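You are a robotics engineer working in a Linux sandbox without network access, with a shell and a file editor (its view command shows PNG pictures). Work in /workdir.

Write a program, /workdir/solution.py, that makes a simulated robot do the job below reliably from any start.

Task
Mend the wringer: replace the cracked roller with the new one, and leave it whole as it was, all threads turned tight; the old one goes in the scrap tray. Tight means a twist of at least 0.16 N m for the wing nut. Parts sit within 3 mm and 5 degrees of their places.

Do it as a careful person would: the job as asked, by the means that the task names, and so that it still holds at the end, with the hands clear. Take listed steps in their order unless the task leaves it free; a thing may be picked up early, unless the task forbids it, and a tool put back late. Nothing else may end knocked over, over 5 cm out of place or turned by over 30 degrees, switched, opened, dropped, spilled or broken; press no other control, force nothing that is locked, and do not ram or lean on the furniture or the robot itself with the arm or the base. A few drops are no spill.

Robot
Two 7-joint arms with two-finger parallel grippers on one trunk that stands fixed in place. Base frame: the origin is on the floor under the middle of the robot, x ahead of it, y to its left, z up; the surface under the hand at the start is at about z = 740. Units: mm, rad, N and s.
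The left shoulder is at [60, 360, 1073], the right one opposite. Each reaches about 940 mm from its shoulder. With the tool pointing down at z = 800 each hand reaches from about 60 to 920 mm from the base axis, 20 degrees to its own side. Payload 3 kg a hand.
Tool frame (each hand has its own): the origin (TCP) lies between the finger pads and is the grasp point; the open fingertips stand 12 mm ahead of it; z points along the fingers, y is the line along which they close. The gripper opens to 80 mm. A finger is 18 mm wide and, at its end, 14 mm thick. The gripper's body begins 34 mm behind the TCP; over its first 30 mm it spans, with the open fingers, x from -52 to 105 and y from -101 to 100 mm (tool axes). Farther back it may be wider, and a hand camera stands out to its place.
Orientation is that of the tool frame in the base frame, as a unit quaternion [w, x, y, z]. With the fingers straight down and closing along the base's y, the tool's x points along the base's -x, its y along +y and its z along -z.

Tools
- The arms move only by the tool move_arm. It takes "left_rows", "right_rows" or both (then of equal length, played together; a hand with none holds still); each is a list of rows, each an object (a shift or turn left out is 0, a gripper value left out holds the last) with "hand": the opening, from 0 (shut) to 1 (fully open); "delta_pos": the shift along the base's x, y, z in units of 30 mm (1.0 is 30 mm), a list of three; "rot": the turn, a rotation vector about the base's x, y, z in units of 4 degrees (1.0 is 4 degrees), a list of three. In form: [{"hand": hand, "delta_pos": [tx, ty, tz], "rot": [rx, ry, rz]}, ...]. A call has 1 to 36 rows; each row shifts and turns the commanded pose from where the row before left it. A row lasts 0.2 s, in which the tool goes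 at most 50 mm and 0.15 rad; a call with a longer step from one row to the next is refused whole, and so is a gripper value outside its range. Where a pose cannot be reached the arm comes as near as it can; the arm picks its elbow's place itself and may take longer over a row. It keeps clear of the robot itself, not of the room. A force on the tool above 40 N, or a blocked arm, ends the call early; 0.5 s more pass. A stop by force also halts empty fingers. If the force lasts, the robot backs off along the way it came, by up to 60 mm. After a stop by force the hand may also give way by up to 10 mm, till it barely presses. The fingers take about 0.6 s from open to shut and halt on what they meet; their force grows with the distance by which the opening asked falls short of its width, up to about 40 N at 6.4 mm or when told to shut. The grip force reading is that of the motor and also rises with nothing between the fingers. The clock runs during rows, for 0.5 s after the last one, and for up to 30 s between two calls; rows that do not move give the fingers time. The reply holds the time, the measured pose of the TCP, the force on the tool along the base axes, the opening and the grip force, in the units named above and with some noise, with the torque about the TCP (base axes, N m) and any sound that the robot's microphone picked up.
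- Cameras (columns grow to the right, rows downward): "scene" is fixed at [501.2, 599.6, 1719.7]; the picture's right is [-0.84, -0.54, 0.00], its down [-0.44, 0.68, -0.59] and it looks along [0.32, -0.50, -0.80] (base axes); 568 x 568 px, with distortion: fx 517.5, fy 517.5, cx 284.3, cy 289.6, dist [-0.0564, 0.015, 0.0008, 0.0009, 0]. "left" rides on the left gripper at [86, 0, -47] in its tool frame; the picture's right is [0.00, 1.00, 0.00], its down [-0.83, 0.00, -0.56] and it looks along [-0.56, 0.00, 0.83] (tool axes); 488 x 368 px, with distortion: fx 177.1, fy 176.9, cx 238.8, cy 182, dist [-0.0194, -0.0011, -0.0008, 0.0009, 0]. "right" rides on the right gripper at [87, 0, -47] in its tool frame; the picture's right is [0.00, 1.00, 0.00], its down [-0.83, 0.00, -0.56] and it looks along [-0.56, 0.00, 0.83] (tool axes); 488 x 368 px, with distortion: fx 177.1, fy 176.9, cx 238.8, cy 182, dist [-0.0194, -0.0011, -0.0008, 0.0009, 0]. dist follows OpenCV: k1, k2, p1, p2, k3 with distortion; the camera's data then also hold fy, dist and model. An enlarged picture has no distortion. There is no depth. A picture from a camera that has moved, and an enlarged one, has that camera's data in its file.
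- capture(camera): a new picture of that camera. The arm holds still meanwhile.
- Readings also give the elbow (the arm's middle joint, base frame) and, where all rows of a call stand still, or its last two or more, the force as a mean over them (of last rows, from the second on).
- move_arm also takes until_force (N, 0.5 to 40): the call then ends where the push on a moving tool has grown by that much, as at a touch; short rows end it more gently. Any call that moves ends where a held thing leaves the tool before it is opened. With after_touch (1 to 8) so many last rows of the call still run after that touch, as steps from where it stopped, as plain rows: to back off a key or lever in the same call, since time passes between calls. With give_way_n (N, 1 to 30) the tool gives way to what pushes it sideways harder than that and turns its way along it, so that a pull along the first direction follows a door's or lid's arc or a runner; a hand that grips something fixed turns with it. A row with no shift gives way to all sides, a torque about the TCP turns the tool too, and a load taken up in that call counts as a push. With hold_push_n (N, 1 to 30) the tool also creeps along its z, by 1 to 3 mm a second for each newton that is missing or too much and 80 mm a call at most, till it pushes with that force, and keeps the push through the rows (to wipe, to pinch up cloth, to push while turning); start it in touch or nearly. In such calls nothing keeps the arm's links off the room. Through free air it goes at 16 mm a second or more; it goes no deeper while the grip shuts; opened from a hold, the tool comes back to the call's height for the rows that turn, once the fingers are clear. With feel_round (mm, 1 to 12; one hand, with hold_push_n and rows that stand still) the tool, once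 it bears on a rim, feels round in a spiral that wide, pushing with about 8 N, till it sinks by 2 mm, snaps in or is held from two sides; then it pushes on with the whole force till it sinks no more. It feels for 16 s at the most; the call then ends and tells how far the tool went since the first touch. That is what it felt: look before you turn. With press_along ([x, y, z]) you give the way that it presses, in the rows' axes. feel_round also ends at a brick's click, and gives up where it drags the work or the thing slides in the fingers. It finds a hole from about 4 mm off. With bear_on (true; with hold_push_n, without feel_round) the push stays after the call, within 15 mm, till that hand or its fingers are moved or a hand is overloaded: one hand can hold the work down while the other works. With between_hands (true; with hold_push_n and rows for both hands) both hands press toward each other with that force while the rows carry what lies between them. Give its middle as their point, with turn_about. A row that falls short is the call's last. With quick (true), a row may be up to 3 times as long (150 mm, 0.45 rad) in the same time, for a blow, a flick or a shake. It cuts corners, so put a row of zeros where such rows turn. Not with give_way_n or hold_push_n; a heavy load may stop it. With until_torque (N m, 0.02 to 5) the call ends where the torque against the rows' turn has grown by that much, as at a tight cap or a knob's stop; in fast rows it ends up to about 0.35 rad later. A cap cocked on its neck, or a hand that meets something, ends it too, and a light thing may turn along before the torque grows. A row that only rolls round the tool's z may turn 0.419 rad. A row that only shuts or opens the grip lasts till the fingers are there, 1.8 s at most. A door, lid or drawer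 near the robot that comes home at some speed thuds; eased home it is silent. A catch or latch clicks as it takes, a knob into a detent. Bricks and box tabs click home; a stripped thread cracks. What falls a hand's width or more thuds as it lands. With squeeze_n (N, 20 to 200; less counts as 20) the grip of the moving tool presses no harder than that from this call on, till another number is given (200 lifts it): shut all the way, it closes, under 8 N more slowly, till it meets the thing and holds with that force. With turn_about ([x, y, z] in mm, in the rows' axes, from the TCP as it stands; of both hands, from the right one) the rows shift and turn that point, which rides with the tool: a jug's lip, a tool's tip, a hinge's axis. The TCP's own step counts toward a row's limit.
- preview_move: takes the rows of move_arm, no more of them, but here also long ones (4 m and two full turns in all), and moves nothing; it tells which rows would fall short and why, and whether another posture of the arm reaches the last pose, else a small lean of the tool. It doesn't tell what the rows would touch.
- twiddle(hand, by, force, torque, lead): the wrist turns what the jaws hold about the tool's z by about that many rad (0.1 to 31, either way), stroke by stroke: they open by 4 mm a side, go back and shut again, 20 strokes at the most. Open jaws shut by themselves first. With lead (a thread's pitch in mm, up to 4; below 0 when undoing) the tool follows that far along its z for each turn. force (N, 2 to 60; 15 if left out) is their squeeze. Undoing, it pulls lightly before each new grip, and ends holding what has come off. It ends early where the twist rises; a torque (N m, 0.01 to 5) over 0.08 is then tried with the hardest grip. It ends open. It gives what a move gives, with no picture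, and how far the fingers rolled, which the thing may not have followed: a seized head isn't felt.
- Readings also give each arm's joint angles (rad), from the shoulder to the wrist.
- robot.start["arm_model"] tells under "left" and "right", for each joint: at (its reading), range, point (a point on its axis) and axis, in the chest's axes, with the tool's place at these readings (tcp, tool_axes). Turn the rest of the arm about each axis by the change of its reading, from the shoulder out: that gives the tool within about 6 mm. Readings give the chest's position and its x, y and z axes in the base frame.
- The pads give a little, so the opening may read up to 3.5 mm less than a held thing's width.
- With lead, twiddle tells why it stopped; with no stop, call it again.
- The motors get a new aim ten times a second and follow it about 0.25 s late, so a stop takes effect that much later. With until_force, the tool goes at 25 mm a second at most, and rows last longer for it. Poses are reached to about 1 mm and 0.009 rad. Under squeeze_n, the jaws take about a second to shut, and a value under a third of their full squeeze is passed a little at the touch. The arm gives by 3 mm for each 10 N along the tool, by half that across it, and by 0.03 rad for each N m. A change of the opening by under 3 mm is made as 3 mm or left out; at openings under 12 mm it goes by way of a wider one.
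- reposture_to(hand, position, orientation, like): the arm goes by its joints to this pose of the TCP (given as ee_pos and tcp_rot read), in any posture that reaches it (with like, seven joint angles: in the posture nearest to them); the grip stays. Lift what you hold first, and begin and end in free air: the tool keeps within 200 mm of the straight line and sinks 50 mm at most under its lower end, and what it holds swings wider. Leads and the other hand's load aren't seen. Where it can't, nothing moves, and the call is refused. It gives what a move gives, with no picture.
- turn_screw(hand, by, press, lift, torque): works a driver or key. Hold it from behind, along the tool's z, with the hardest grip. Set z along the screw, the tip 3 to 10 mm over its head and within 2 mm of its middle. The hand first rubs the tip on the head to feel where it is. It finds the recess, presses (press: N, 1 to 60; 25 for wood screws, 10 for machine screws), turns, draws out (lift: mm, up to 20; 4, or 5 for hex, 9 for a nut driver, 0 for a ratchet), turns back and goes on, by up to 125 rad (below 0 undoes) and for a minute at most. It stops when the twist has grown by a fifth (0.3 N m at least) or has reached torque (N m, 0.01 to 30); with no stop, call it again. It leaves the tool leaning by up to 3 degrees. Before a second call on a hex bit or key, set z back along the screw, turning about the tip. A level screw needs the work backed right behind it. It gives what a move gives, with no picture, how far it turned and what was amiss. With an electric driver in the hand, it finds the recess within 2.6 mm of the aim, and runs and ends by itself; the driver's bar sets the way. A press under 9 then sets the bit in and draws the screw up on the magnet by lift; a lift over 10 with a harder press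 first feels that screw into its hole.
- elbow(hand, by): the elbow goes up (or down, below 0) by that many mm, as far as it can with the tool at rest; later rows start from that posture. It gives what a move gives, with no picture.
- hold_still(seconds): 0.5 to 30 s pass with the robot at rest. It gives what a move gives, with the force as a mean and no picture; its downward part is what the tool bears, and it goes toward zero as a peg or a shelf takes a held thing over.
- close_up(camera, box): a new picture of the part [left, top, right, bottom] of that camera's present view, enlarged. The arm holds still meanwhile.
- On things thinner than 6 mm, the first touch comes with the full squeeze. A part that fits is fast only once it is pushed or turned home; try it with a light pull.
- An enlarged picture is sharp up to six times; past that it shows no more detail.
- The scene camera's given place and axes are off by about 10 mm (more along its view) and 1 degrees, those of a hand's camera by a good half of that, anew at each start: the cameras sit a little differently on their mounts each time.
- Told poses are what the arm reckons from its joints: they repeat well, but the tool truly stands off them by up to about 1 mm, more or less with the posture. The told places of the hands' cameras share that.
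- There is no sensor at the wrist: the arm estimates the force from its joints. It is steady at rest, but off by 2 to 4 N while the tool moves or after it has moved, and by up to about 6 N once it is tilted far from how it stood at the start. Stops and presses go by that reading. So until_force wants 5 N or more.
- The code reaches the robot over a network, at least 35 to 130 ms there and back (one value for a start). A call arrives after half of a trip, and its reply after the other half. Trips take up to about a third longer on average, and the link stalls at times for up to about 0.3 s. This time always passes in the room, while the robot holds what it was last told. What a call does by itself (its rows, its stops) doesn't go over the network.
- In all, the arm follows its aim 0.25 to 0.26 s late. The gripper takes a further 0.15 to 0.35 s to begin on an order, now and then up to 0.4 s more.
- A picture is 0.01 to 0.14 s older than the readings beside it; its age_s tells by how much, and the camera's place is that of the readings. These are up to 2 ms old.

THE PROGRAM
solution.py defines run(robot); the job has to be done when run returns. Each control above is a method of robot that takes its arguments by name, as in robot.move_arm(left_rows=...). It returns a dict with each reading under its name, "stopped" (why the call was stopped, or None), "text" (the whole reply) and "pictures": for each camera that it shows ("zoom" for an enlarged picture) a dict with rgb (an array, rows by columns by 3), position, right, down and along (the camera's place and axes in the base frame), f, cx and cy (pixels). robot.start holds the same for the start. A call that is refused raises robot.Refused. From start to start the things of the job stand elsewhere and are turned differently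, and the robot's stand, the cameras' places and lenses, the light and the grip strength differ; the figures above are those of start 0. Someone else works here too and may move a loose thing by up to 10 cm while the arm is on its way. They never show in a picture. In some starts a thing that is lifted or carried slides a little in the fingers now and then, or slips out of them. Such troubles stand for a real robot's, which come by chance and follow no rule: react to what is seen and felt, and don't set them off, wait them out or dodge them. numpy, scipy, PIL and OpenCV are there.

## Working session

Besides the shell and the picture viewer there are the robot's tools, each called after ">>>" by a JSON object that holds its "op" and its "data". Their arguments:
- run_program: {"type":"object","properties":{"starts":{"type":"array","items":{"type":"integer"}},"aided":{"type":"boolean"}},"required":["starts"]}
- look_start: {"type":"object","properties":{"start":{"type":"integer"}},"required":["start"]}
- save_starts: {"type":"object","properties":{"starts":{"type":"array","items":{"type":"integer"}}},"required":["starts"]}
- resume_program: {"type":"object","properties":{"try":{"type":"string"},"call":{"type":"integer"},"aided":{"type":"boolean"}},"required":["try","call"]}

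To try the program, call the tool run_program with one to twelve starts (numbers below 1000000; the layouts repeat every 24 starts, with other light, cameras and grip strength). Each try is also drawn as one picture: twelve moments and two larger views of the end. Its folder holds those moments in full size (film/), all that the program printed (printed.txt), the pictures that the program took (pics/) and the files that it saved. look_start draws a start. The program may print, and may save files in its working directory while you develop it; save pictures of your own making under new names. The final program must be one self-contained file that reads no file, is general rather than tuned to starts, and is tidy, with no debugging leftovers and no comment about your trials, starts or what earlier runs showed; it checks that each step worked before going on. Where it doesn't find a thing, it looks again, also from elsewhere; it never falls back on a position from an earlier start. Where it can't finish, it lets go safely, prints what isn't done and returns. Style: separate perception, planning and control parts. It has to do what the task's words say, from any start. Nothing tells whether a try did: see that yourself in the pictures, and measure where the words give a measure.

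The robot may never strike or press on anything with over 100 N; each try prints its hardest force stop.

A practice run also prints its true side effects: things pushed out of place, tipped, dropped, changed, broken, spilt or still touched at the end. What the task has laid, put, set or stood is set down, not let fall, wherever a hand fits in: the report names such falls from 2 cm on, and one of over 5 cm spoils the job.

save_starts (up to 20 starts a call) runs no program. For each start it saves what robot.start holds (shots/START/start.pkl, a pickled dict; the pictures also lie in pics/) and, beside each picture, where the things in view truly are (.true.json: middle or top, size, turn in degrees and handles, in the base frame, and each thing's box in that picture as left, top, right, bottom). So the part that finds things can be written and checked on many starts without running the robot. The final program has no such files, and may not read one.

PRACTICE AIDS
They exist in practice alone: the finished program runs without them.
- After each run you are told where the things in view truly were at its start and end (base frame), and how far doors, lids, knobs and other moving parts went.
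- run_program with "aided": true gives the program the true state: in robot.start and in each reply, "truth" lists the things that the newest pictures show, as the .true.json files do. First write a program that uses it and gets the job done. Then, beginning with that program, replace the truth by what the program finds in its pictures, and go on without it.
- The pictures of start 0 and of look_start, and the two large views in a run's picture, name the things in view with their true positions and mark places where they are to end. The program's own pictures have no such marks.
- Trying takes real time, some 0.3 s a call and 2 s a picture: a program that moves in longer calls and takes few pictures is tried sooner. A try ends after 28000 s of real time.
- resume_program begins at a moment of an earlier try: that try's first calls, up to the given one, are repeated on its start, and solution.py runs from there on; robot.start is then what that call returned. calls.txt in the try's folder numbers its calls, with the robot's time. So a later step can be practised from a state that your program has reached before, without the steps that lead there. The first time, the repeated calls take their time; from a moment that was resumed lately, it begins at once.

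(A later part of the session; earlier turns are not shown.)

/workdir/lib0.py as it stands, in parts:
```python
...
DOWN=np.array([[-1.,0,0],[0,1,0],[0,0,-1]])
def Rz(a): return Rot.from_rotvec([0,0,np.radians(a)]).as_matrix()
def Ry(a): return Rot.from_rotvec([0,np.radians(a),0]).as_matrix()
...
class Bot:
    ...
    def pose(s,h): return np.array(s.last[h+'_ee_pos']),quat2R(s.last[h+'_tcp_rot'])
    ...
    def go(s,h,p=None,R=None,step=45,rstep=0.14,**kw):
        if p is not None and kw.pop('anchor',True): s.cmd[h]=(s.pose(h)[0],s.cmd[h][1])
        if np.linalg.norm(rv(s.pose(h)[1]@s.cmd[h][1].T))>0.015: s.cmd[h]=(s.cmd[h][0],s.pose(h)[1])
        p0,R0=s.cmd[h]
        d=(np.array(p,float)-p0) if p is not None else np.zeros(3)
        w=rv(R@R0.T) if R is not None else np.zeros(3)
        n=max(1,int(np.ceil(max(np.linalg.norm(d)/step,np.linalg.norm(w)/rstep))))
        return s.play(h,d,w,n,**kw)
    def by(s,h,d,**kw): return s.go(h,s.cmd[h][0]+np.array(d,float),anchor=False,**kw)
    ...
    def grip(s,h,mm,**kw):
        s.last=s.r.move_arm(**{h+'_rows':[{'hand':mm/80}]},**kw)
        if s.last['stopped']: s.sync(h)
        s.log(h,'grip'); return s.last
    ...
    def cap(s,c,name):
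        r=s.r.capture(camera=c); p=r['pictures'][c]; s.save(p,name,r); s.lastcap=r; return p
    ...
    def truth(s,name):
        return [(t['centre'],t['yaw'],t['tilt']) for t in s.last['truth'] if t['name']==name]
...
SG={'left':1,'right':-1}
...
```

View /workdir/v/left.png

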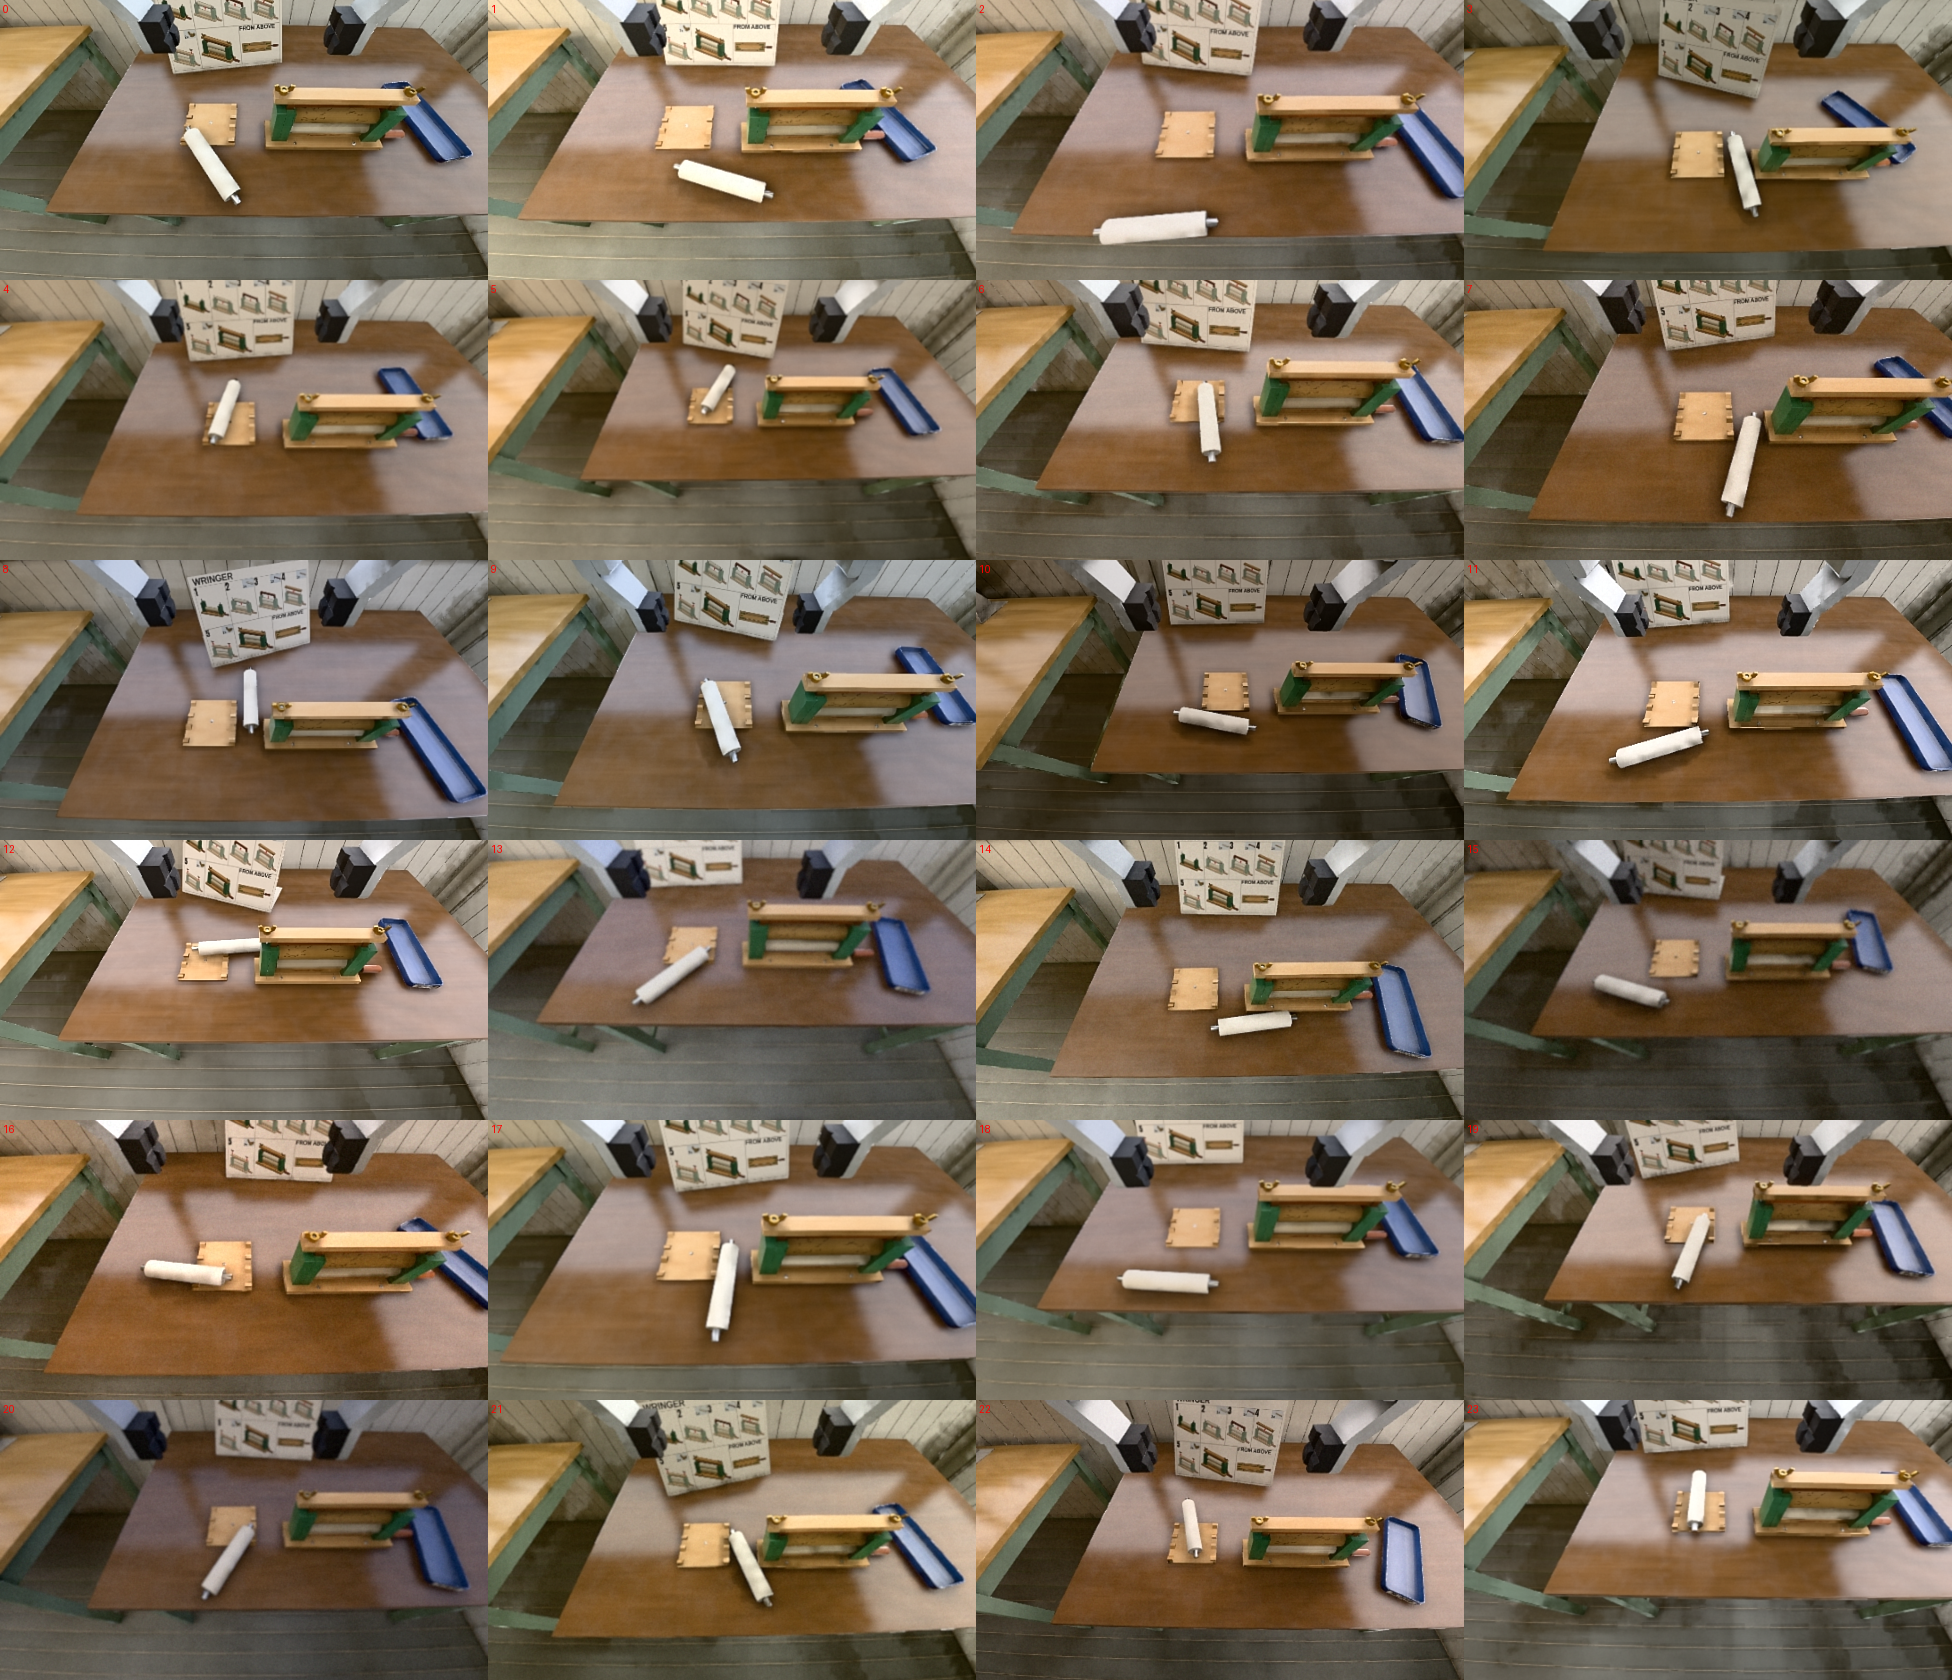

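```bash
cd /workdir; cat lib0.py > solution.py; cat >> solution.py <<'E'
def run(robot):
    b=Bot(robot); b.verbose=False; h='left'
    t={x['name']:x for x in robot.start['truth']}
    x0,y0,_=t['pressure bar']['centre']
    for g in ('left','right'):
        b.go(g,[620,y0+SG[g]*380,1130],Ry(10)@DOWN); b.cap(g,'survey_'+g)
    b.last=robot.capture(camera='left')
    def tr():
        r=b.truth('new roller'); return r[0] if r else None
    def inhand(w):
        r=tr(); p,R=b.pose(h)
        print(w,b.last['time_s'],'z',p[2],R.T@(np.array(r[0])-p) if r else None,r,b.last[h+'_finger_gap'],(b.last['stopped'] or '')[:70],[l for l in b.last['text'].split('\n') if not l.startswith(('left','right','chest','time'))])
    for k in range(3):
        for tries in range(3):
            c,yaw,_=tr(); yaw=(yaw+150)%180-150; R=Rz(yaw)@DOWN; c=np.array(c)+[0,0,6]
            b.go(h,c+[0,0,110],R,hand=.85); inhand('hover')
            if np.linalg.norm(np.array(tr()[0])+[0,0,6]-c)<3: break
        b.go(h,c,step=25); inhand('down'); b.grip(h,0); inhand('grip')
        for d in ([0,0,30],[0,0,100],[0,150,0],[0,-150,0],[0,0,-110]):
            b.by(h,d,step=30); inhand('m')
            if b.last['stopped']: break
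        else:
            b.by(h,[0,0,-25],until_force=5); inhand('set')
        b.grip(h,66); b.by(h,[0,0,110]); b.last=robot.capture(camera='left')
E
```

```text
(no output)
```

>>> {"op": "run_program", "data": {"starts": [25,34,35,39,42,49,58,59,63,66], "aided": true}}

```text
start 25: the program crashed; ended at 4 s after 5 calls; force stops 0; side effects: none; picture: runs/011_start25/film.png
truly, at the start (base frame, mm): new roller middle [595.0, 209.0, 762.0], turned 73.0 degrees; bearing yoke middle [720.0, 0.0, 875.0], turned -90.0 degrees; pressure bar middle [720.0, 0.0, 906.0], turned -90.0 degrees; wing nut middle [720.0, 134.0, 926.0], turned -90.0 degrees; wing nut middle [720.0, -134.0, 926.0], turned -90.0 degrees; cracked roller middle [720.0, 0.0, 844.0], turned -90.0 degrees; scrap top [790.0, -268.0, 744.0], turned 19.0 degrees
truly, at the end (base frame, mm): new roller middle [595.0, 209.0, 762.0], turned 73.0 degrees; bearing yoke middle [720.0, 0.0, 875.0], turned -90.0 degrees; pressure bar middle [720.0, 0.0, 906.0], turned -90.0 degrees; wing nut middle [720.0, 134.0, 926.0], turned -90.0 degrees; wing nut middle [720.0, -134.0, 926.0], turned -90.0 degrees; cracked roller middle [720.0, 0.0, 844.0], turned -90.0 degrees; scrap top [790.0, -268.0, 744.0], turned 19.0 degrees; scrap tray middle [790.0, -268.0, 752.0], turned 19.0 degrees
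Traceback (most recent call last):
  File "solution.py", line 92, in run
    b.go(h,c+[0,0,110],R,hand=.85); inhand('hover')
    ~~~~^^^^^^^^^^^^^^^^^^^^^^^^^^
  File "solution.py", line 34, in go
    if p is not None and kw.pop('anchor',True): s.cmd[h]=(s.pose(h)[0],s.cmd[h][1])
                                                          ~~~~~~^^^
  File "solution.py", line 15, in pose
    def pose(s,h): return np.array(s.last[h+'_ee_pos']),quat2R(s.last[h+'_tcp_rot'])
                                   ~~~~~~^^^^^^^^^^^^^
KeyError: 'left_ee_pos'

start 34: the program crashed; ended at 4 s after 5 calls; force stops 0; side effects: none; picture: runs/011_start34/film.png
truly, at the start (base frame, mm): new roller middle [696.0, 404.0, 762.0], turned 78.0 degrees; bearing yoke middle [770.0, 50.0, 875.0], turned -90.0 degrees; pressure bar middle [770.0, 50.0, 906.0], turned -90.0 degrees; wing nut middle [770.0, 184.0, 926.0], turned -90.0 degrees; wing nut middle [770.0, -84.0, 926.0], turned -90.0 degrees; cracked roller middle [770.0, 50.0, 844.0], turned -90.0 degrees; scrap top [820.0, -282.0, 744.0], turned -25.0 degrees
truly, at the end (base frame, mm): new roller middle [696.0, 404.0, 762.0], turned 78.0 degrees; bearing yoke middle [770.0, 50.0, 875.0], turned -90.0 degrees; pressure bar middle [770.0, 50.0, 906.0], turned -90.0 degrees; wing nut middle [770.0, 184.0, 926.0], turned -90.0 degrees; wing nut middle [770.0, -84.0, 926.0], turned -90.0 degrees; cracked roller middle [770.0, 50.0, 844.0], turned -90.0 degrees; scrap top [820.0, -282.0, 744.0], turned -25.0 degrees; scrap tray middle [820.0, -282.0, 752.0], turned -25.0 degrees
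Traceback (most recent call last):
  File "solution.py", line 92, in run
    b.go(h,c+[0,0,110],R,hand=.85); inhand('hover')
    ~~~~^^^^^^^^^^^^^^^^^^^^^^^^^^
  File "solution.py", line 34, in go
    if p is not None and kw.pop('anchor',True): s.cmd[h]=(s.pose(h)[0],s.cmd[h][1])
                                                          ~~~~~~^^^
  File "solution.py", line 15, in pose
    def pose(s,h): return np.array(s.last[h+'_ee_pos']),quat2R(s.last[h+'_tcp_rot'])
                                   ~~~~~~^^^^^^^^^^^^^
KeyError: 'left_ee_pos'

start 35: the program crashed; ended at 3 s after 5 calls; force stops 0; side effects: none; picture: runs/011_start35/film.png
truly, at the start (base frame, mm): new roller middle [627.0, 331.0, 762.0], turned 107.0 degrees; bearing yoke middle [720.0, 0.0, 875.0], turned -90.0 degrees; pressure bar middle [720.0, 0.0, 906.0], turned -90.0 degrees; wing nut middle [720.0, 134.0, 926.0], turned -90.0 degrees; wing nut middle [720.0, -134.0, 926.0], turned -90.0 degrees; cracked roller middle [720.0, 0.0, 844.0], turned -90.0 degrees; scrap top [706.0, -369.0, 744.0], turned -2.0 degrees
truly, at the end (base frame, mm): new roller middle [627.0, 331.0, 762.0], turned 107.0 degrees; bearing yoke middle [720.0, 0.0, 875.0], turned -90.0 degrees; pressure bar middle [720.0, 0.0, 906.0], turned -90.0 degrees; wing nut middle [720.0, 134.0, 926.0], turned -90.0 degrees; wing nut middle [720.0, -134.0, 926.0], turned -90.0 degrees; cracked roller middle [720.0, 0.0, 844.0], turned -90.0 degrees; scrap top [706.0, -369.0, 744.0], turned -2.0 degrees; scrap tray middle [706.0, -369.0, 752.0], turned -2.0 degrees
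Traceback (most recent call last):
  File "solution.py", line 92, in run
    b.go(h,c+[0,0,110],R,hand=.85); inhand('hover')
    ~~~~^^^^^^^^^^^^^^^^^^^^^^^^^^
  File "solution.py", line 34, in go
    if p is not None and kw.pop('anchor',True): s.cmd[h]=(s.pose(h)[0],s.cmd[h][1])
                                                          ~~~~~~^^^
  File "solution.py", line 15, in pose
    def pose(s,h): return np.array(s.last[h+'_ee_pos']),quat2R(s.last[h+'_tcp_rot'])
                                   ~~~~~~^^^^^^^^^^^^^
KeyError: 'left_ee_pos'

start 39: the program crashed; ended at 3 s after 5 calls; force stops 0; side effects: none; picture: runs/011_start39/film.png
truly, at the start (base frame, mm): new roller middle [629.0, 483.0, 762.0], turned 73.0 degrees; bearing yoke middle [720.0, 50.0, 875.0], turned -90.0 degrees; pressure bar middle [720.0, 50.0, 906.0], turned -90.0 degrees; wing nut middle [720.0, 184.0, 926.0], turned -90.0 degrees; wing nut middle [720.0, -84.0, 926.0], turned -90.0 degrees; cracked roller middle [720.0, 50.0, 844.0], turned -90.0 degrees; scrap top [841.0, -309.0, 744.0], turned -17.0 degrees; wringer crank middle [720.0, 32.0, 797.0], turned to 0.0 degrees (shut 0.0, open 360.0)
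truly, at the end (base frame, mm): new roller middle [629.0, 483.0, 762.0], turned 73.0 degrees; bearing yoke middle [720.0, 50.0, 875.0], turned -90.0 degrees; pressure bar middle [720.0, 50.0, 906.0], turned -90.0 degrees; wing nut middle [720.0, 184.0, 926.0], turned -90.0 degrees; wing nut middle [720.0, -84.0, 926.0], turned -90.0 degrees; cracked roller middle [720.0, 50.0, 844.0], turned -90.0 degrees; scrap top [841.0, -309.0, 744.0], turned -17.0 degrees; scrap tray middle [841.0, -309.0, 752.0], turned -17.0 degrees
truly, parts that move: wringer crank turns from 0 (shut) to 360 (open) degrees: 0 at the start, 0 to 0 on the way, 0 at the end
Traceback (most recent call last):
  File "solution.py", line 92, in run
    b.go(h,c+[0,0,110],R,hand=.85); inhand('hover')
    ~~~~^^^^^^^^^^^^^^^^^^^^^^^^^^
  File "solution.py", line 34, in go
    if p is not None and kw.pop('anchor',True): s.cmd[h]=(s.pose(h)[0],s.cmd[h][1])
                                                          ~~~~~~^^^
  File "solution.py", line 15, in pose
    def pose(s,h): return np.array(s.last[h+'_ee_pos']),quat2R(s.last[h+'_tcp_rot'])
                                   ~~~~~~^^^^^^^^^^^^^
KeyError: 'left_ee_pos'

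start 42: the program crashed; ended at 3 s after 5 calls; force stops 0; side effects: none; picture: runs/011_start42/film.png
truly, at the start (base frame, mm): new roller middle [574.0, 314.0, 762.0], turned 87.0 degrees; bearing yoke middle [720.0, -50.0, 875.0], turned -90.0 degrees; pressure bar middle [720.0, -50.0, 906.0], turned -90.0 degrees; wing nut middle [720.0, 84.0, 926.0], turned -90.0 degrees; wing nut middle [720.0, -184.0, 926.0], turned -90.0 degrees; cracked roller middle [720.0, -50.0, 844.0], turned -90.0 degrees; scrap top [795.0, -366.0, 744.0], turned -5.0 degrees; wringer crank middle [720.0, -68.0, 797.0], turned to 0.0 degrees (shut 0.0, open 360.0)
truly, at the end (base frame, mm): new roller middle [574.0, 314.0, 762.0], turned 87.0 degrees; bearing yoke middle [720.0, -50.0, 875.0], turned -90.0 degrees; pressure bar middle [720.0, -50.0, 906.0], turned -90.0 degrees; wing nut middle [720.0, 84.0, 926.0], turned -90.0 degrees; wing nut middle [720.0, -184.0, 926.0], turned -90.0 degrees; cracked roller middle [720.0, -50.0, 844.0], turned -90.0 degrees; scrap top [795.0, -366.0, 744.0], turned -5.0 degrees; scrap tray middle [795.0, -366.0, 752.0], turned -5.0 degrees
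truly, parts that move: wringer crank turns from 0 (shut) to 360 (open) degrees: 0 at the start, 0 to 0 on the way, 0 at the end
Traceback (most recent call last):
  File "solution.py", line 92, in run
    b.go(h,c+[0,0,110],R,hand=.85); inhand('hover')
    ~~~~^^^^^^^^^^^^^^^^^^^^^^^^^^
  File "solution.py", line 34, in go
    if p is not None and kw.pop('anchor',True): s.cmd[h]=(s.pose(h)[0],s.cmd[h][1])
                                                          ~~~~~~^^^
  File "solution.py", line 15, in pose
    def pose(s,h): return np.array(s.last[h+'_ee_pos']),quat2R(s.last[h+'_tcp_rot'])
                                   ~~~~~~^^^^^^^^^^^^^
KeyError: 'left_ee_pos'

start 49: the program crashed; ended at 4 s after 5 calls; force stops 0; side effects: none; picture: runs/011_start49/film.png
truly, at the start (base frame, mm): new roller middle [595.0, 209.0, 762.0], turned 73.0 degrees; bearing yoke middle [720.0, 0.0, 875.0], turned -90.0 degrees; pressure bar middle [720.0, 0.0, 906.0], turned -90.0 degrees; wing nut middle [720.0, 134.0, 926.0], turned -90.0 degrees; wing nut middle [720.0, -134.0, 926.0], turned -90.0 degrees; cracked roller middle [720.0, 0.0, 844.0], turned -90.0 degrees; scrap top [790.0, -268.0, 744.0], turned 19.0 degrees
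truly, at the end (base frame, mm): new roller middle [595.0, 209.0, 762.0], turned 73.0 degrees; bearing yoke middle [720.0, 0.0, 875.0], turned -90.0 degrees; pressure bar middle [720.0, 0.0, 906.0], turned -90.0 degrees; wing nut middle [720.0, 134.0, 926.0], turned -90.0 degrees; wing nut middle [720.0, -134.0, 926.0], turned -90.0 degrees; cracked roller middle [720.0, 0.0, 844.0], turned -90.0 degrees; scrap top [790.0, -268.0, 744.0], turned 19.0 degrees; scrap tray middle [790.0, -268.0, 752.0], turned 19.0 degrees
Traceback (most recent call last):
  File "solution.py", line 92, in run
    b.go(h,c+[0,0,110],R,hand=.85); inhand('hover')
    ~~~~^^^^^^^^^^^^^^^^^^^^^^^^^^
  File "solution.py", line 34, in go
    if p is not None and kw.pop('anchor',True): s.cmd[h]=(s.pose(h)[0],s.cmd[h][1])
                                                          ~~~~~~^^^
  File "solution.py", line 15, in pose
    def pose(s,h): return np.array(s.last[h+'_ee_pos']),quat2R(s.last[h+'_tcp_rot'])
                                   ~~~~~~^^^^^^^^^^^^^
KeyError: 'left_ee_pos'

start 58: the program crashed; ended at 3 s after 5 calls; force stops 0; side effects: none; picture: runs/011_start58/film.png
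truly, at the start (base frame, mm): new roller middle [696.0, 404.0, 762.0], turned 78.0 degrees; bearing yoke middle [770.0, 50.0, 875.0], turned -90.0 degrees; pressure bar middle [770.0, 50.0, 906.0], turned -90.0 degrees; wing nut middle [770.0, 184.0, 926.0], turned -90.0 degrees; wing nut middle [770.0, -84.0, 926.0], turned -90.0 degrees; cracked roller middle [770.0, 50.0, 844.0], turned -90.0 degrees; scrap top [820.0, -282.0, 744.0], turned -25.0 degrees
truly, at the end (base frame, mm): new roller middle [696.0, 404.0, 762.0], turned 78.0 degrees; bearing yoke middle [770.0, 50.0, 875.0], turned -90.0 degrees; pressure bar middle [770.0, 50.0, 906.0], turned -90.0 degrees; wing nut middle [770.0, 184.0, 926.0], turned -90.0 degrees; wing nut middle [770.0, -84.0, 926.0], turned -90.0 degrees; cracked roller middle [770.0, 50.0, 844.0], turned -90.0 degrees; scrap top [820.0, -282.0, 744.0], turned -25.0 degrees; scrap tray middle [820.0, -282.0, 752.0], turned -25.0 degrees
Traceback (most recent call last):
  File "solution.py", line 92, in run
    b.go(h,c+[0,0,110],R,hand=.85); inhand('hover')
    ~~~~^^^^^^^^^^^^^^^^^^^^^^^^^^
  File "solution.py", line 34, in go
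    if p is not None and kw.pop('anchor',True): s.cmd[h]=(s.pose(h)[0],s.cmd[h][1])
                                                          ~~~~~~^^^
  File "solution.py", line 15, in pose
    def pose(s,h): return np.array(s.last[h+'_ee_pos']),quat2R(s.last[h+'_tcp_rot'])
                                   ~~~~~~^^^^^^^^^^^^^
KeyError: 'left_ee_pos'

start 59: the program crashed; ended at 3 s after 5 calls; force stops 0; side effects: none; picture: runs/011_start59/film.png
truly, at the start (base frame, mm): new roller middle [627.0, 331.0, 762.0], turned 107.0 degrees; bearing yoke middle [720.0, 0.0, 875.0], turned -90.0 degrees; pressure bar middle [720.0, 0.0, 906.0], turned -90.0 degrees; wing nut middle [720.0, 134.0, 926.0], turned -90.0 degrees; wing nut middle [720.0, -134.0, 926.0], turned -90.0 degrees; cracked roller middle [720.0, 0.0, 844.0], turned -90.0 degrees; scrap top [706.0, -369.0, 744.0], turned -2.0 degrees; scrap tray middle [706.0, -369.0, 752.0], turned -2.0 degrees
truly, at the end (base frame, mm): new roller middle [627.0, 331.0, 762.0], turned 107.0 degrees; bearing yoke middle [720.0, 0.0, 875.0], turned -90.0 degrees; pressure bar middle [720.0, 0.0, 906.0], turned -90.0 degrees; wing nut middle [720.0, 134.0, 926.0], turned -90.0 degrees; wing nut middle [720.0, -134.0, 926.0], turned -90.0 degrees; cracked roller middle [720.0, 0.0, 844.0], turned -90.0 degrees; scrap top [706.0, -369.0, 744.0], turned -2.0 degrees; scrap tray middle [706.0, -369.0, 752.0], turned -2.0 degrees
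Traceback (most recent call last):
  File "solution.py", line 92, in run
    b.go(h,c+[0,0,110],R,hand=.85); inhand('hover')
    ~~~~^^^^^^^^^^^^^^^^^^^^^^^^^^
  File "solution.py", line 34, in go
    if p is not None and kw.pop('anchor',True): s.cmd[h]=(s.pose(h)[0],s.cmd[h][1])
                                                          ~~~~~~^^^
  File "solution.py", line 15, in pose
    def pose(s,h): return np.array(s.last[h+'_ee_pos']),quat2R(s.last[h+'_tcp_rot'])
                                   ~~~~~~^^^^^^^^^^^^^
KeyError: 'left_ee_pos'

start 63: the program crashed; ended at 4 s after 5 calls; force stops 0; side effects: none; picture: runs/011_start63/film.png
truly, at the start (base frame, mm): new roller middle [629.0, 483.0, 762.0], turned 73.0 degrees; bearing yoke middle [720.0, 50.0, 875.0], turned -90.0 degrees; pressure bar middle [720.0, 50.0, 906.0], turned -90.0 degrees; wing nut middle [720.0, 184.0, 926.0], turned -90.0 degrees; wing nut middle [720.0, -84.0, 926.0], turned -90.0 degrees; cracked roller middle [720.0, 50.0, 844.0], turned -90.0 degrees; scrap top [841.0, -309.0, 744.0], turned -17.0 degrees; wringer crank middle [720.0, 32.0, 797.0], turned to 0.0 degrees (shut 0.0, open 360.0)
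truly, at the end (base frame, mm): new roller middle [629.0, 483.0, 762.0], turned 73.0 degrees; bearing yoke middle [720.0, 50.0, 875.0], turned -90.0 degrees; pressure bar middle [720.0, 50.0, 906.0], turned -90.0 degrees; wing nut middle [720.0, 184.0, 926.0], turned -90.0 degrees; wing nut middle [720.0, -84.0, 926.0], turned -90.0 degrees; cracked roller middle [720.0, 50.0, 844.0], turned -90.0 degrees; scrap top [841.0, -309.0, 744.0], turned -17.0 degrees; scrap tray middle [841.0, -309.0, 752.0], turned -17.0 degrees
truly, parts that move: wringer crank turns from 0 (shut) to 360 (open) degrees: 0 at the start, 0 to 0 on the way, 0 at the end
Traceback (most recent call last):
  File "solution.py", line 92, in run
    b.go(h,c+[0,0,110],R,hand=.85); inhand('hover')
    ~~~~^^^^^^^^^^^^^^^^^^^^^^^^^^
  File "solution.py", line 34, in go
    if p is not None and kw.pop('anchor',True): s.cmd[h]=(s.pose(h)[0],s.cmd[h][1])
                                                          ~~~~~~^^^
  File "solution.py", line 15, in pose
    def pose(s,h): return np.array(s.last[h+'_ee_pos']),quat2R(s.last[h+'_tcp_rot'])
                                   ~~~~~~^^^^^^^^^^^^^
KeyError: 'left_ee_pos'

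start 66: the program crashed; ended at 4 s after 5 calls; force stops 0; side effects: none; picture: runs/011_start66/film.png
truly, at the start (base frame, mm): new roller middle [574.0, 314.0, 762.0], turned 87.0 degrees; bearing yoke middle [720.0, -50.0, 875.0], turned -90.0 degrees; pressure bar middle [720.0, -50.0, 906.0], turned -90.0 degrees; wing nut middle [720.0, 84.0, 926.0], turned -90.0 degrees; wing nut middle [720.0, -184.0, 926.0], turned -90.0 degrees; cracked roller middle [720.0, -50.0, 844.0], turned -90.0 degrees; scrap top [795.0, -366.0, 744.0], turned -5.0 degrees
truly, at the end (base frame, mm): new roller middle [574.0, 314.0, 762.0], turned 87.0 degrees; bearing yoke middle [720.0, -50.0, 875.0], turned -90.0 degrees; pressure bar middle [720.0, -50.0, 906.0], turned -90.0 degrees; wing nut middle [720.0, 84.0, 926.0], turned -90.0 degrees; wing nut middle [720.0, -184.0, 926.0], turned -90.0 degrees; cracked roller middle [720.0, -50.0, 844.0], turned -90.0 degrees; scrap top [795.0, -366.0, 744.0], turned -5.0 degrees; scrap tray middle [795.0, -366.0, 752.0], turned -5.0 degrees
Traceback (most recent call last):
  File "solution.py", line 92, in run
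    b.go(h,c+[0,0,110],R,hand=.85); inhand('hover')
    ~~~~^^^^^^^^^^^^^^^^^^^^^^^^^^
  File "solution.py", line 34, in go
    if p is not None and kw.pop('anchor',True): s.cmd[h]=(s.pose(h)[0],s.cmd[h][1])
                                                          ~~~~~~^^^
  File "solution.py", line 15, in pose
    def pose(s,h): return np.array(s.last[h+'_ee_pos']),quat2R(s.last[h+'_tcp_rot'])
                                   ~~~~~~^^^^^^^^^^^^^
KeyError: 'left_ee_pos'
```

```bash
cd /workdir; python3 - <<'E'
s=open('solution.py').read()
s=s.replace("b.last=robot.capture(camera='left')","b.last={**b.last,'truth':robot.capture(camera='left')['truth']}")
s=s.replace("def run(robot):\n","def run(robot):\n    import sys; sys.stdout=open('log.txt','w',buffering=1)\n")
open('solution.py','w').write(s)
E
```

```text
(no output)
```

>>> {"op": "run_program", "data": {"starts": [25,34,35,39,42,49,58,59], "aided": true}}

```text
start 25: the program ran to its end; ended at 54 s after 41 calls; force stops 0; side effects: none; picture: runs/012_start25/film.png
truly, at the start (base frame, mm): new roller middle [595.0, 209.0, 762.0], turned 73.0 degrees; bearing yoke middle [720.0, 0.0, 875.0], turned -90.0 degrees; pressure bar middle [720.0, 0.0, 906.0], turned -90.0 degrees; wing nut middle [720.0, 134.0, 926.0], turned -90.0 degrees; wing nut middle [720.0, -134.0, 926.0], turned -90.0 degrees; cracked roller middle [720.0, 0.0, 844.0], turned -90.0 degrees; scrap top [790.0, -268.0, 744.0], turned 19.0 degrees
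truly, at the end (base frame, mm): new roller middle [587.0, 211.0, 762.0], turned 73.0 degrees; bearing yoke middle [720.0, 0.0, 875.0], turned -90.0 degrees; pressure bar middle [720.0, 0.0, 906.0], turned -90.0 degrees; wing nut middle [720.0, 134.0, 926.0], turned -90.0 degrees; wing nut middle [720.0, -134.0, 926.0], turned -90.0 degrees; cracked roller middle [720.0, 0.0, 844.0], turned -90.0 degrees; scrap top [790.0, -268.0, 744.0], turned 19.0 degrees; wringer crank middle [720.0, -18.0, 797.0], turned to 0.0 degrees (shut 0.0, open 360.0); scrap tray middle [790.0, -268.0, 752.0], turned 19.0 degrees
truly, parts that move: wringer crank turns from 0 (shut) to 360 (open) degrees: 0 at the start, 0 to 0 on the way, 0 at the end

start 34: the program ran to its end; ended at 49 s after 37 calls; force stops 0; side effects: none; picture: runs/012_start34/film.png
truly, at the start (base frame, mm): new roller middle [696.0, 404.0, 762.0], turned 78.0 degrees; bearing yoke middle [770.0, 50.0, 875.0], turned -90.0 degrees; pressure bar middle [770.0, 50.0, 906.0], turned -90.0 degrees; wing nut middle [770.0, 184.0, 926.0], turned -90.0 degrees; wing nut middle [770.0, -84.0, 926.0], turned -90.0 degrees; cracked roller middle [770.0, 50.0, 844.0], turned -90.0 degrees; scrap top [820.0, -282.0, 744.0], turned -25.0 degrees
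truly, at the end (base frame, mm): new roller middle [684.0, 408.0, 762.0], turned 78.0 degrees; bearing yoke middle [770.0, 50.0, 875.0], turned -90.0 degrees; pressure bar middle [770.0, 50.0, 906.0], turned -90.0 degrees; wing nut middle [770.0, 184.0, 926.0], turned -90.0 degrees; wing nut middle [770.0, -84.0, 926.0], turned -90.0 degrees; cracked roller middle [770.0, 50.0, 844.0], turned -90.0 degrees; scrap top [820.0, -282.0, 744.0], turned -25.0 degrees; wringer crank middle [770.0, 32.0, 797.0], turned to 0.0 degrees (shut 0.0, open 360.0); scrap tray middle [820.0, -282.0, 752.0], turned -25.0 degrees
truly, parts that move: wringer crank turns from 0 (shut) to 360 (open) degrees: 0 at the start, 0 to 0 on the way, 0 at the end

start 35: the program ran to its end; ended at 55 s after 41 calls; force stops 0; side effects: none; picture: runs/012_start35/film.png
truly, at the start (base frame, mm): new roller middle [627.0, 331.0, 762.0], turned 107.0 degrees; bearing yoke middle [720.0, 0.0, 875.0], turned -90.0 degrees; pressure bar middle [720.0, 0.0, 906.0], turned -90.0 degrees; wing nut middle [720.0, 134.0, 926.0], turned -90.0 degrees; wing nut middle [720.0, -134.0, 926.0], turned -90.0 degrees; cracked roller middle [720.0, 0.0, 844.0], turned -90.0 degrees; scrap top [706.0, -369.0, 744.0], turned -2.0 degrees
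truly, at the end (base frame, mm): new roller middle [623.0, 329.0, 762.0], turned 107.0 degrees; bearing yoke middle [720.0, 0.0, 875.0], turned -90.0 degrees; pressure bar middle [720.0, 0.0, 906.0], turned -90.0 degrees; wing nut middle [720.0, -134.0, 926.0], turned -90.0 degrees; cracked roller middle [720.0, 0.0, 844.0], turned -90.0 degrees; scrap top [706.0, -369.0, 744.0], turned -2.0 degrees; wringer crank middle [720.0, -18.0, 797.0], turned to 0.0 degrees (shut 0.0, open 360.0); scrap tray middle [706.0, -369.0, 752.0], turned -2.0 degrees
truly, parts that move: wringer crank turns from 0 (shut) to 360 (open) degrees: 0 at the start, 0 to 0 on the way, 0 at the end

start 39: the program ran to its end; ended at 52 s after 41 calls; force stops 0; side effects: none; picture: runs/012_start39/film.png
truly, at the start (base frame, mm): new roller middle [629.0, 483.0, 762.0], turned 73.0 degrees; bearing yoke middle [720.0, 50.0, 875.0], turned -90.0 degrees; pressure bar middle [720.0, 50.0, 906.0], turned -90.0 degrees; wing nut middle [720.0, 184.0, 926.0], turned -90.0 degrees; wing nut middle [720.0, -84.0, 926.0], turned -90.0 degrees; cracked roller middle [720.0, 50.0, 844.0], turned -90.0 degrees; scrap top [841.0, -309.0, 744.0], turned -17.0 degrees; wringer crank middle [720.0, 32.0, 797.0], turned to 0.0 degrees (shut 0.0, open 360.0)
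truly, at the end (base frame, mm): new roller middle [635.0, 482.0, 762.0], turned 73.0 degrees; bearing yoke middle [720.0, 50.0, 875.0], turned -90.0 degrees; pressure bar middle [720.0, 50.0, 906.0], turned -90.0 degrees; wing nut middle [720.0, -84.0, 926.0], turned -90.0 degrees; cracked roller middle [720.0, 50.0, 844.0], turned -90.0 degrees; scrap top [841.0, -309.0, 744.0], turned -17.0 degrees; scrap tray middle [841.0, -309.0, 752.0], turned -17.0 degrees
truly, parts that move: wringer crank turns from 0 (shut) to 360 (open) degrees: 0 at the start, 0 to 0 on the way, 0 at the end

start 42: the program ran to its end; ended at 51 s after 41 calls; force stops 0; side effects: none; picture: runs/012_start42/film.png
truly, at the start (base frame, mm): new roller middle [574.0, 314.0, 762.0], turned 87.0 degrees; bearing yoke middle [720.0, -50.0, 875.0], turned -90.0 degrees; pressure bar middle [720.0, -50.0, 906.0], turned -90.0 degrees; wing nut middle [720.0, 84.0, 926.0], turned -90.0 degrees; wing nut middle [720.0, -184.0, 926.0], turned -90.0 degrees; cracked roller middle [720.0, -50.0, 844.0], turned -90.0 degrees; scrap top [795.0, -366.0, 744.0], turned -5.0 degrees; wringer crank middle [720.0, -68.0, 797.0], turned to 0.0 degrees (shut 0.0, open 360.0)
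truly, at the end (base frame, mm): new roller middle [578.0, 313.0, 762.0], turned 87.0 degrees; bearing yoke middle [720.0, -50.0, 875.0], turned -90.0 degrees; pressure bar middle [720.0, -50.0, 906.0], turned -90.0 degrees; wing nut middle [720.0, 84.0, 926.0], turned -90.0 degrees; wing nut middle [720.0, -184.0, 926.0], turned -90.0 degrees; cracked roller middle [720.0, -50.0, 844.0], turned -90.0 degrees; scrap top [795.0, -366.0, 744.0], turned -5.0 degrees; wringer crank middle [720.0, -68.0, 797.0], turned to 0.0 degrees (shut 0.0, open 360.0); scrap tray middle [795.0, -366.0, 752.0], turned -5.0 degrees
truly, parts that move: wringer crank turns from 0 (shut) to 360 (open) degrees: 0 at the start, 0 to 0 on the way, 0 at the end

start 49: the program ran to its end; ended at 59 s after 41 calls; force stops 0; side effects: none; picture: runs/012_start49/film.png
truly, at the start (base frame, mm): new roller middle [595.0, 209.0, 762.0], turned 73.0 degrees; bearing yoke middle [720.0, 0.0, 875.0], turned -90.0 degrees; pressure bar middle [720.0, 0.0, 906.0], turned -90.0 degrees; wing nut middle [720.0, 134.0, 926.0], turned -90.0 degrees; wing nut middle [720.0, -134.0, 926.0], turned -90.0 degrees; cracked roller middle [720.0, 0.0, 844.0], turned -90.0 degrees; scrap top [790.0, -268.0, 744.0], turned 19.0 degrees
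truly, at the end (base frame, mm): new roller middle [599.0, 206.0, 762.0], turned 73.0 degrees; bearing yoke middle [720.0, 0.0, 875.0], turned -90.0 degrees; pressure bar middle [720.0, 0.0, 906.0], turned -90.0 degrees; wing nut middle [720.0, 134.0, 926.0], turned -90.0 degrees; wing nut middle [720.0, -134.0, 926.0], turned -90.0 degrees; cracked roller middle [720.0, 0.0, 844.0], turned -90.0 degrees; scrap top [790.0, -268.0, 744.0], turned 19.0 degrees; wringer crank middle [720.0, -18.0, 797.0], turned to 0.0 degrees (shut 0.0, open 360.0); scrap tray middle [790.0, -268.0, 752.0], turned 19.0 degrees
truly, parts that move: wringer crank turns from 0 (shut) to 360 (open) degrees: 0 at the start, 0 to 0 on the way, 0 at the end

start 58: the program ran to its end; ended at 53 s after 41 calls; force stops 0; side effects: none; picture: runs/012_start58/film.png
truly, at the start (base frame, mm): new roller middle [696.0, 404.0, 762.0], turned 78.0 degrees; bearing yoke middle [770.0, 50.0, 875.0], turned -90.0 degrees; pressure bar middle [770.0, 50.0, 906.0], turned -90.0 degrees; wing nut middle [770.0, 184.0, 926.0], turned -90.0 degrees; wing nut middle [770.0, -84.0, 926.0], turned -90.0 degrees; cracked roller middle [770.0, 50.0, 844.0], turned -90.0 degrees; scrap top [820.0, -282.0, 744.0], turned -25.0 degrees
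truly, at the end (base frame, mm): new roller middle [702.0, 404.0, 762.0], turned 78.0 degrees; bearing yoke middle [770.0, 50.0, 875.0], turned -90.0 degrees; pressure bar middle [770.0, 50.0, 906.0], turned -90.0 degrees; wing nut middle [770.0, 184.0, 926.0], turned -90.0 degrees; wing nut middle [770.0, -84.0, 926.0], turned -90.0 degrees; cracked roller middle [770.0, 50.0, 844.0], turned -90.0 degrees; scrap top [820.0, -282.0, 744.0], turned -25.0 degrees; wringer crank middle [770.0, 32.0, 797.0], turned to 0.0 degrees (shut 0.0, open 360.0); scrap tray middle [820.0, -282.0, 752.0], turned -25.0 degrees
truly, parts that move: wringer crank turns from 0 (shut) to 360 (open) degrees: 0 at the start, 0 to 0 on the way, 0 at the end

start 59: the program ran to its end; ended at 52 s after 41 calls; force stops 0; side effects: none; picture: runs/012_start59/film.png
truly, at the start (base frame, mm): new roller middle [627.0, 331.0, 762.0], turned 107.0 degrees; bearing yoke middle [720.0, 0.0, 875.0], turned -90.0 degrees; pressure bar middle [720.0, 0.0, 906.0], turned -90.0 degrees; wing nut middle [720.0, 134.0, 926.0], turned -90.0 degrees; wing nut middle [720.0, -134.0, 926.0], turned -90.0 degrees; cracked roller middle [720.0, 0.0, 844.0], turned -90.0 degrees; scrap top [706.0, -369.0, 744.0], turned -2.0 degrees; scrap tray middle [706.0, -369.0, 752.0], turned -2.0 degrees
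truly, at the end (base frame, mm): new roller middle [637.0, 333.0, 762.0], turned 107.0 degrees; bearing yoke middle [720.0, 0.0, 875.0], turned -90.0 degrees; pressure bar middle [720.0, 0.0, 906.0], turned -90.0 degrees; wing nut middle [720.0, 134.0, 926.0], turned -90.0 degrees; wing nut middle [720.0, -134.0, 926.0], turned -90.0 degrees; cracked roller middle [720.0, 0.0, 844.0], turned -90.0 degrees; scrap top [706.0, -369.0, 744.0], turned -2.0 degrees; wringer crank middle [720.0, -18.0, 797.0], turned to 0.0 degrees (shut 0.0, open 360.0); scrap tray middle [706.0, -369.0, 752.0], turned -2.0 degrees
truly, parts that move: wringer crank turns from 0 (shut) to 360 (open) degrees: 0 at the start, 0 to 0 on the way, 0 at the end
```

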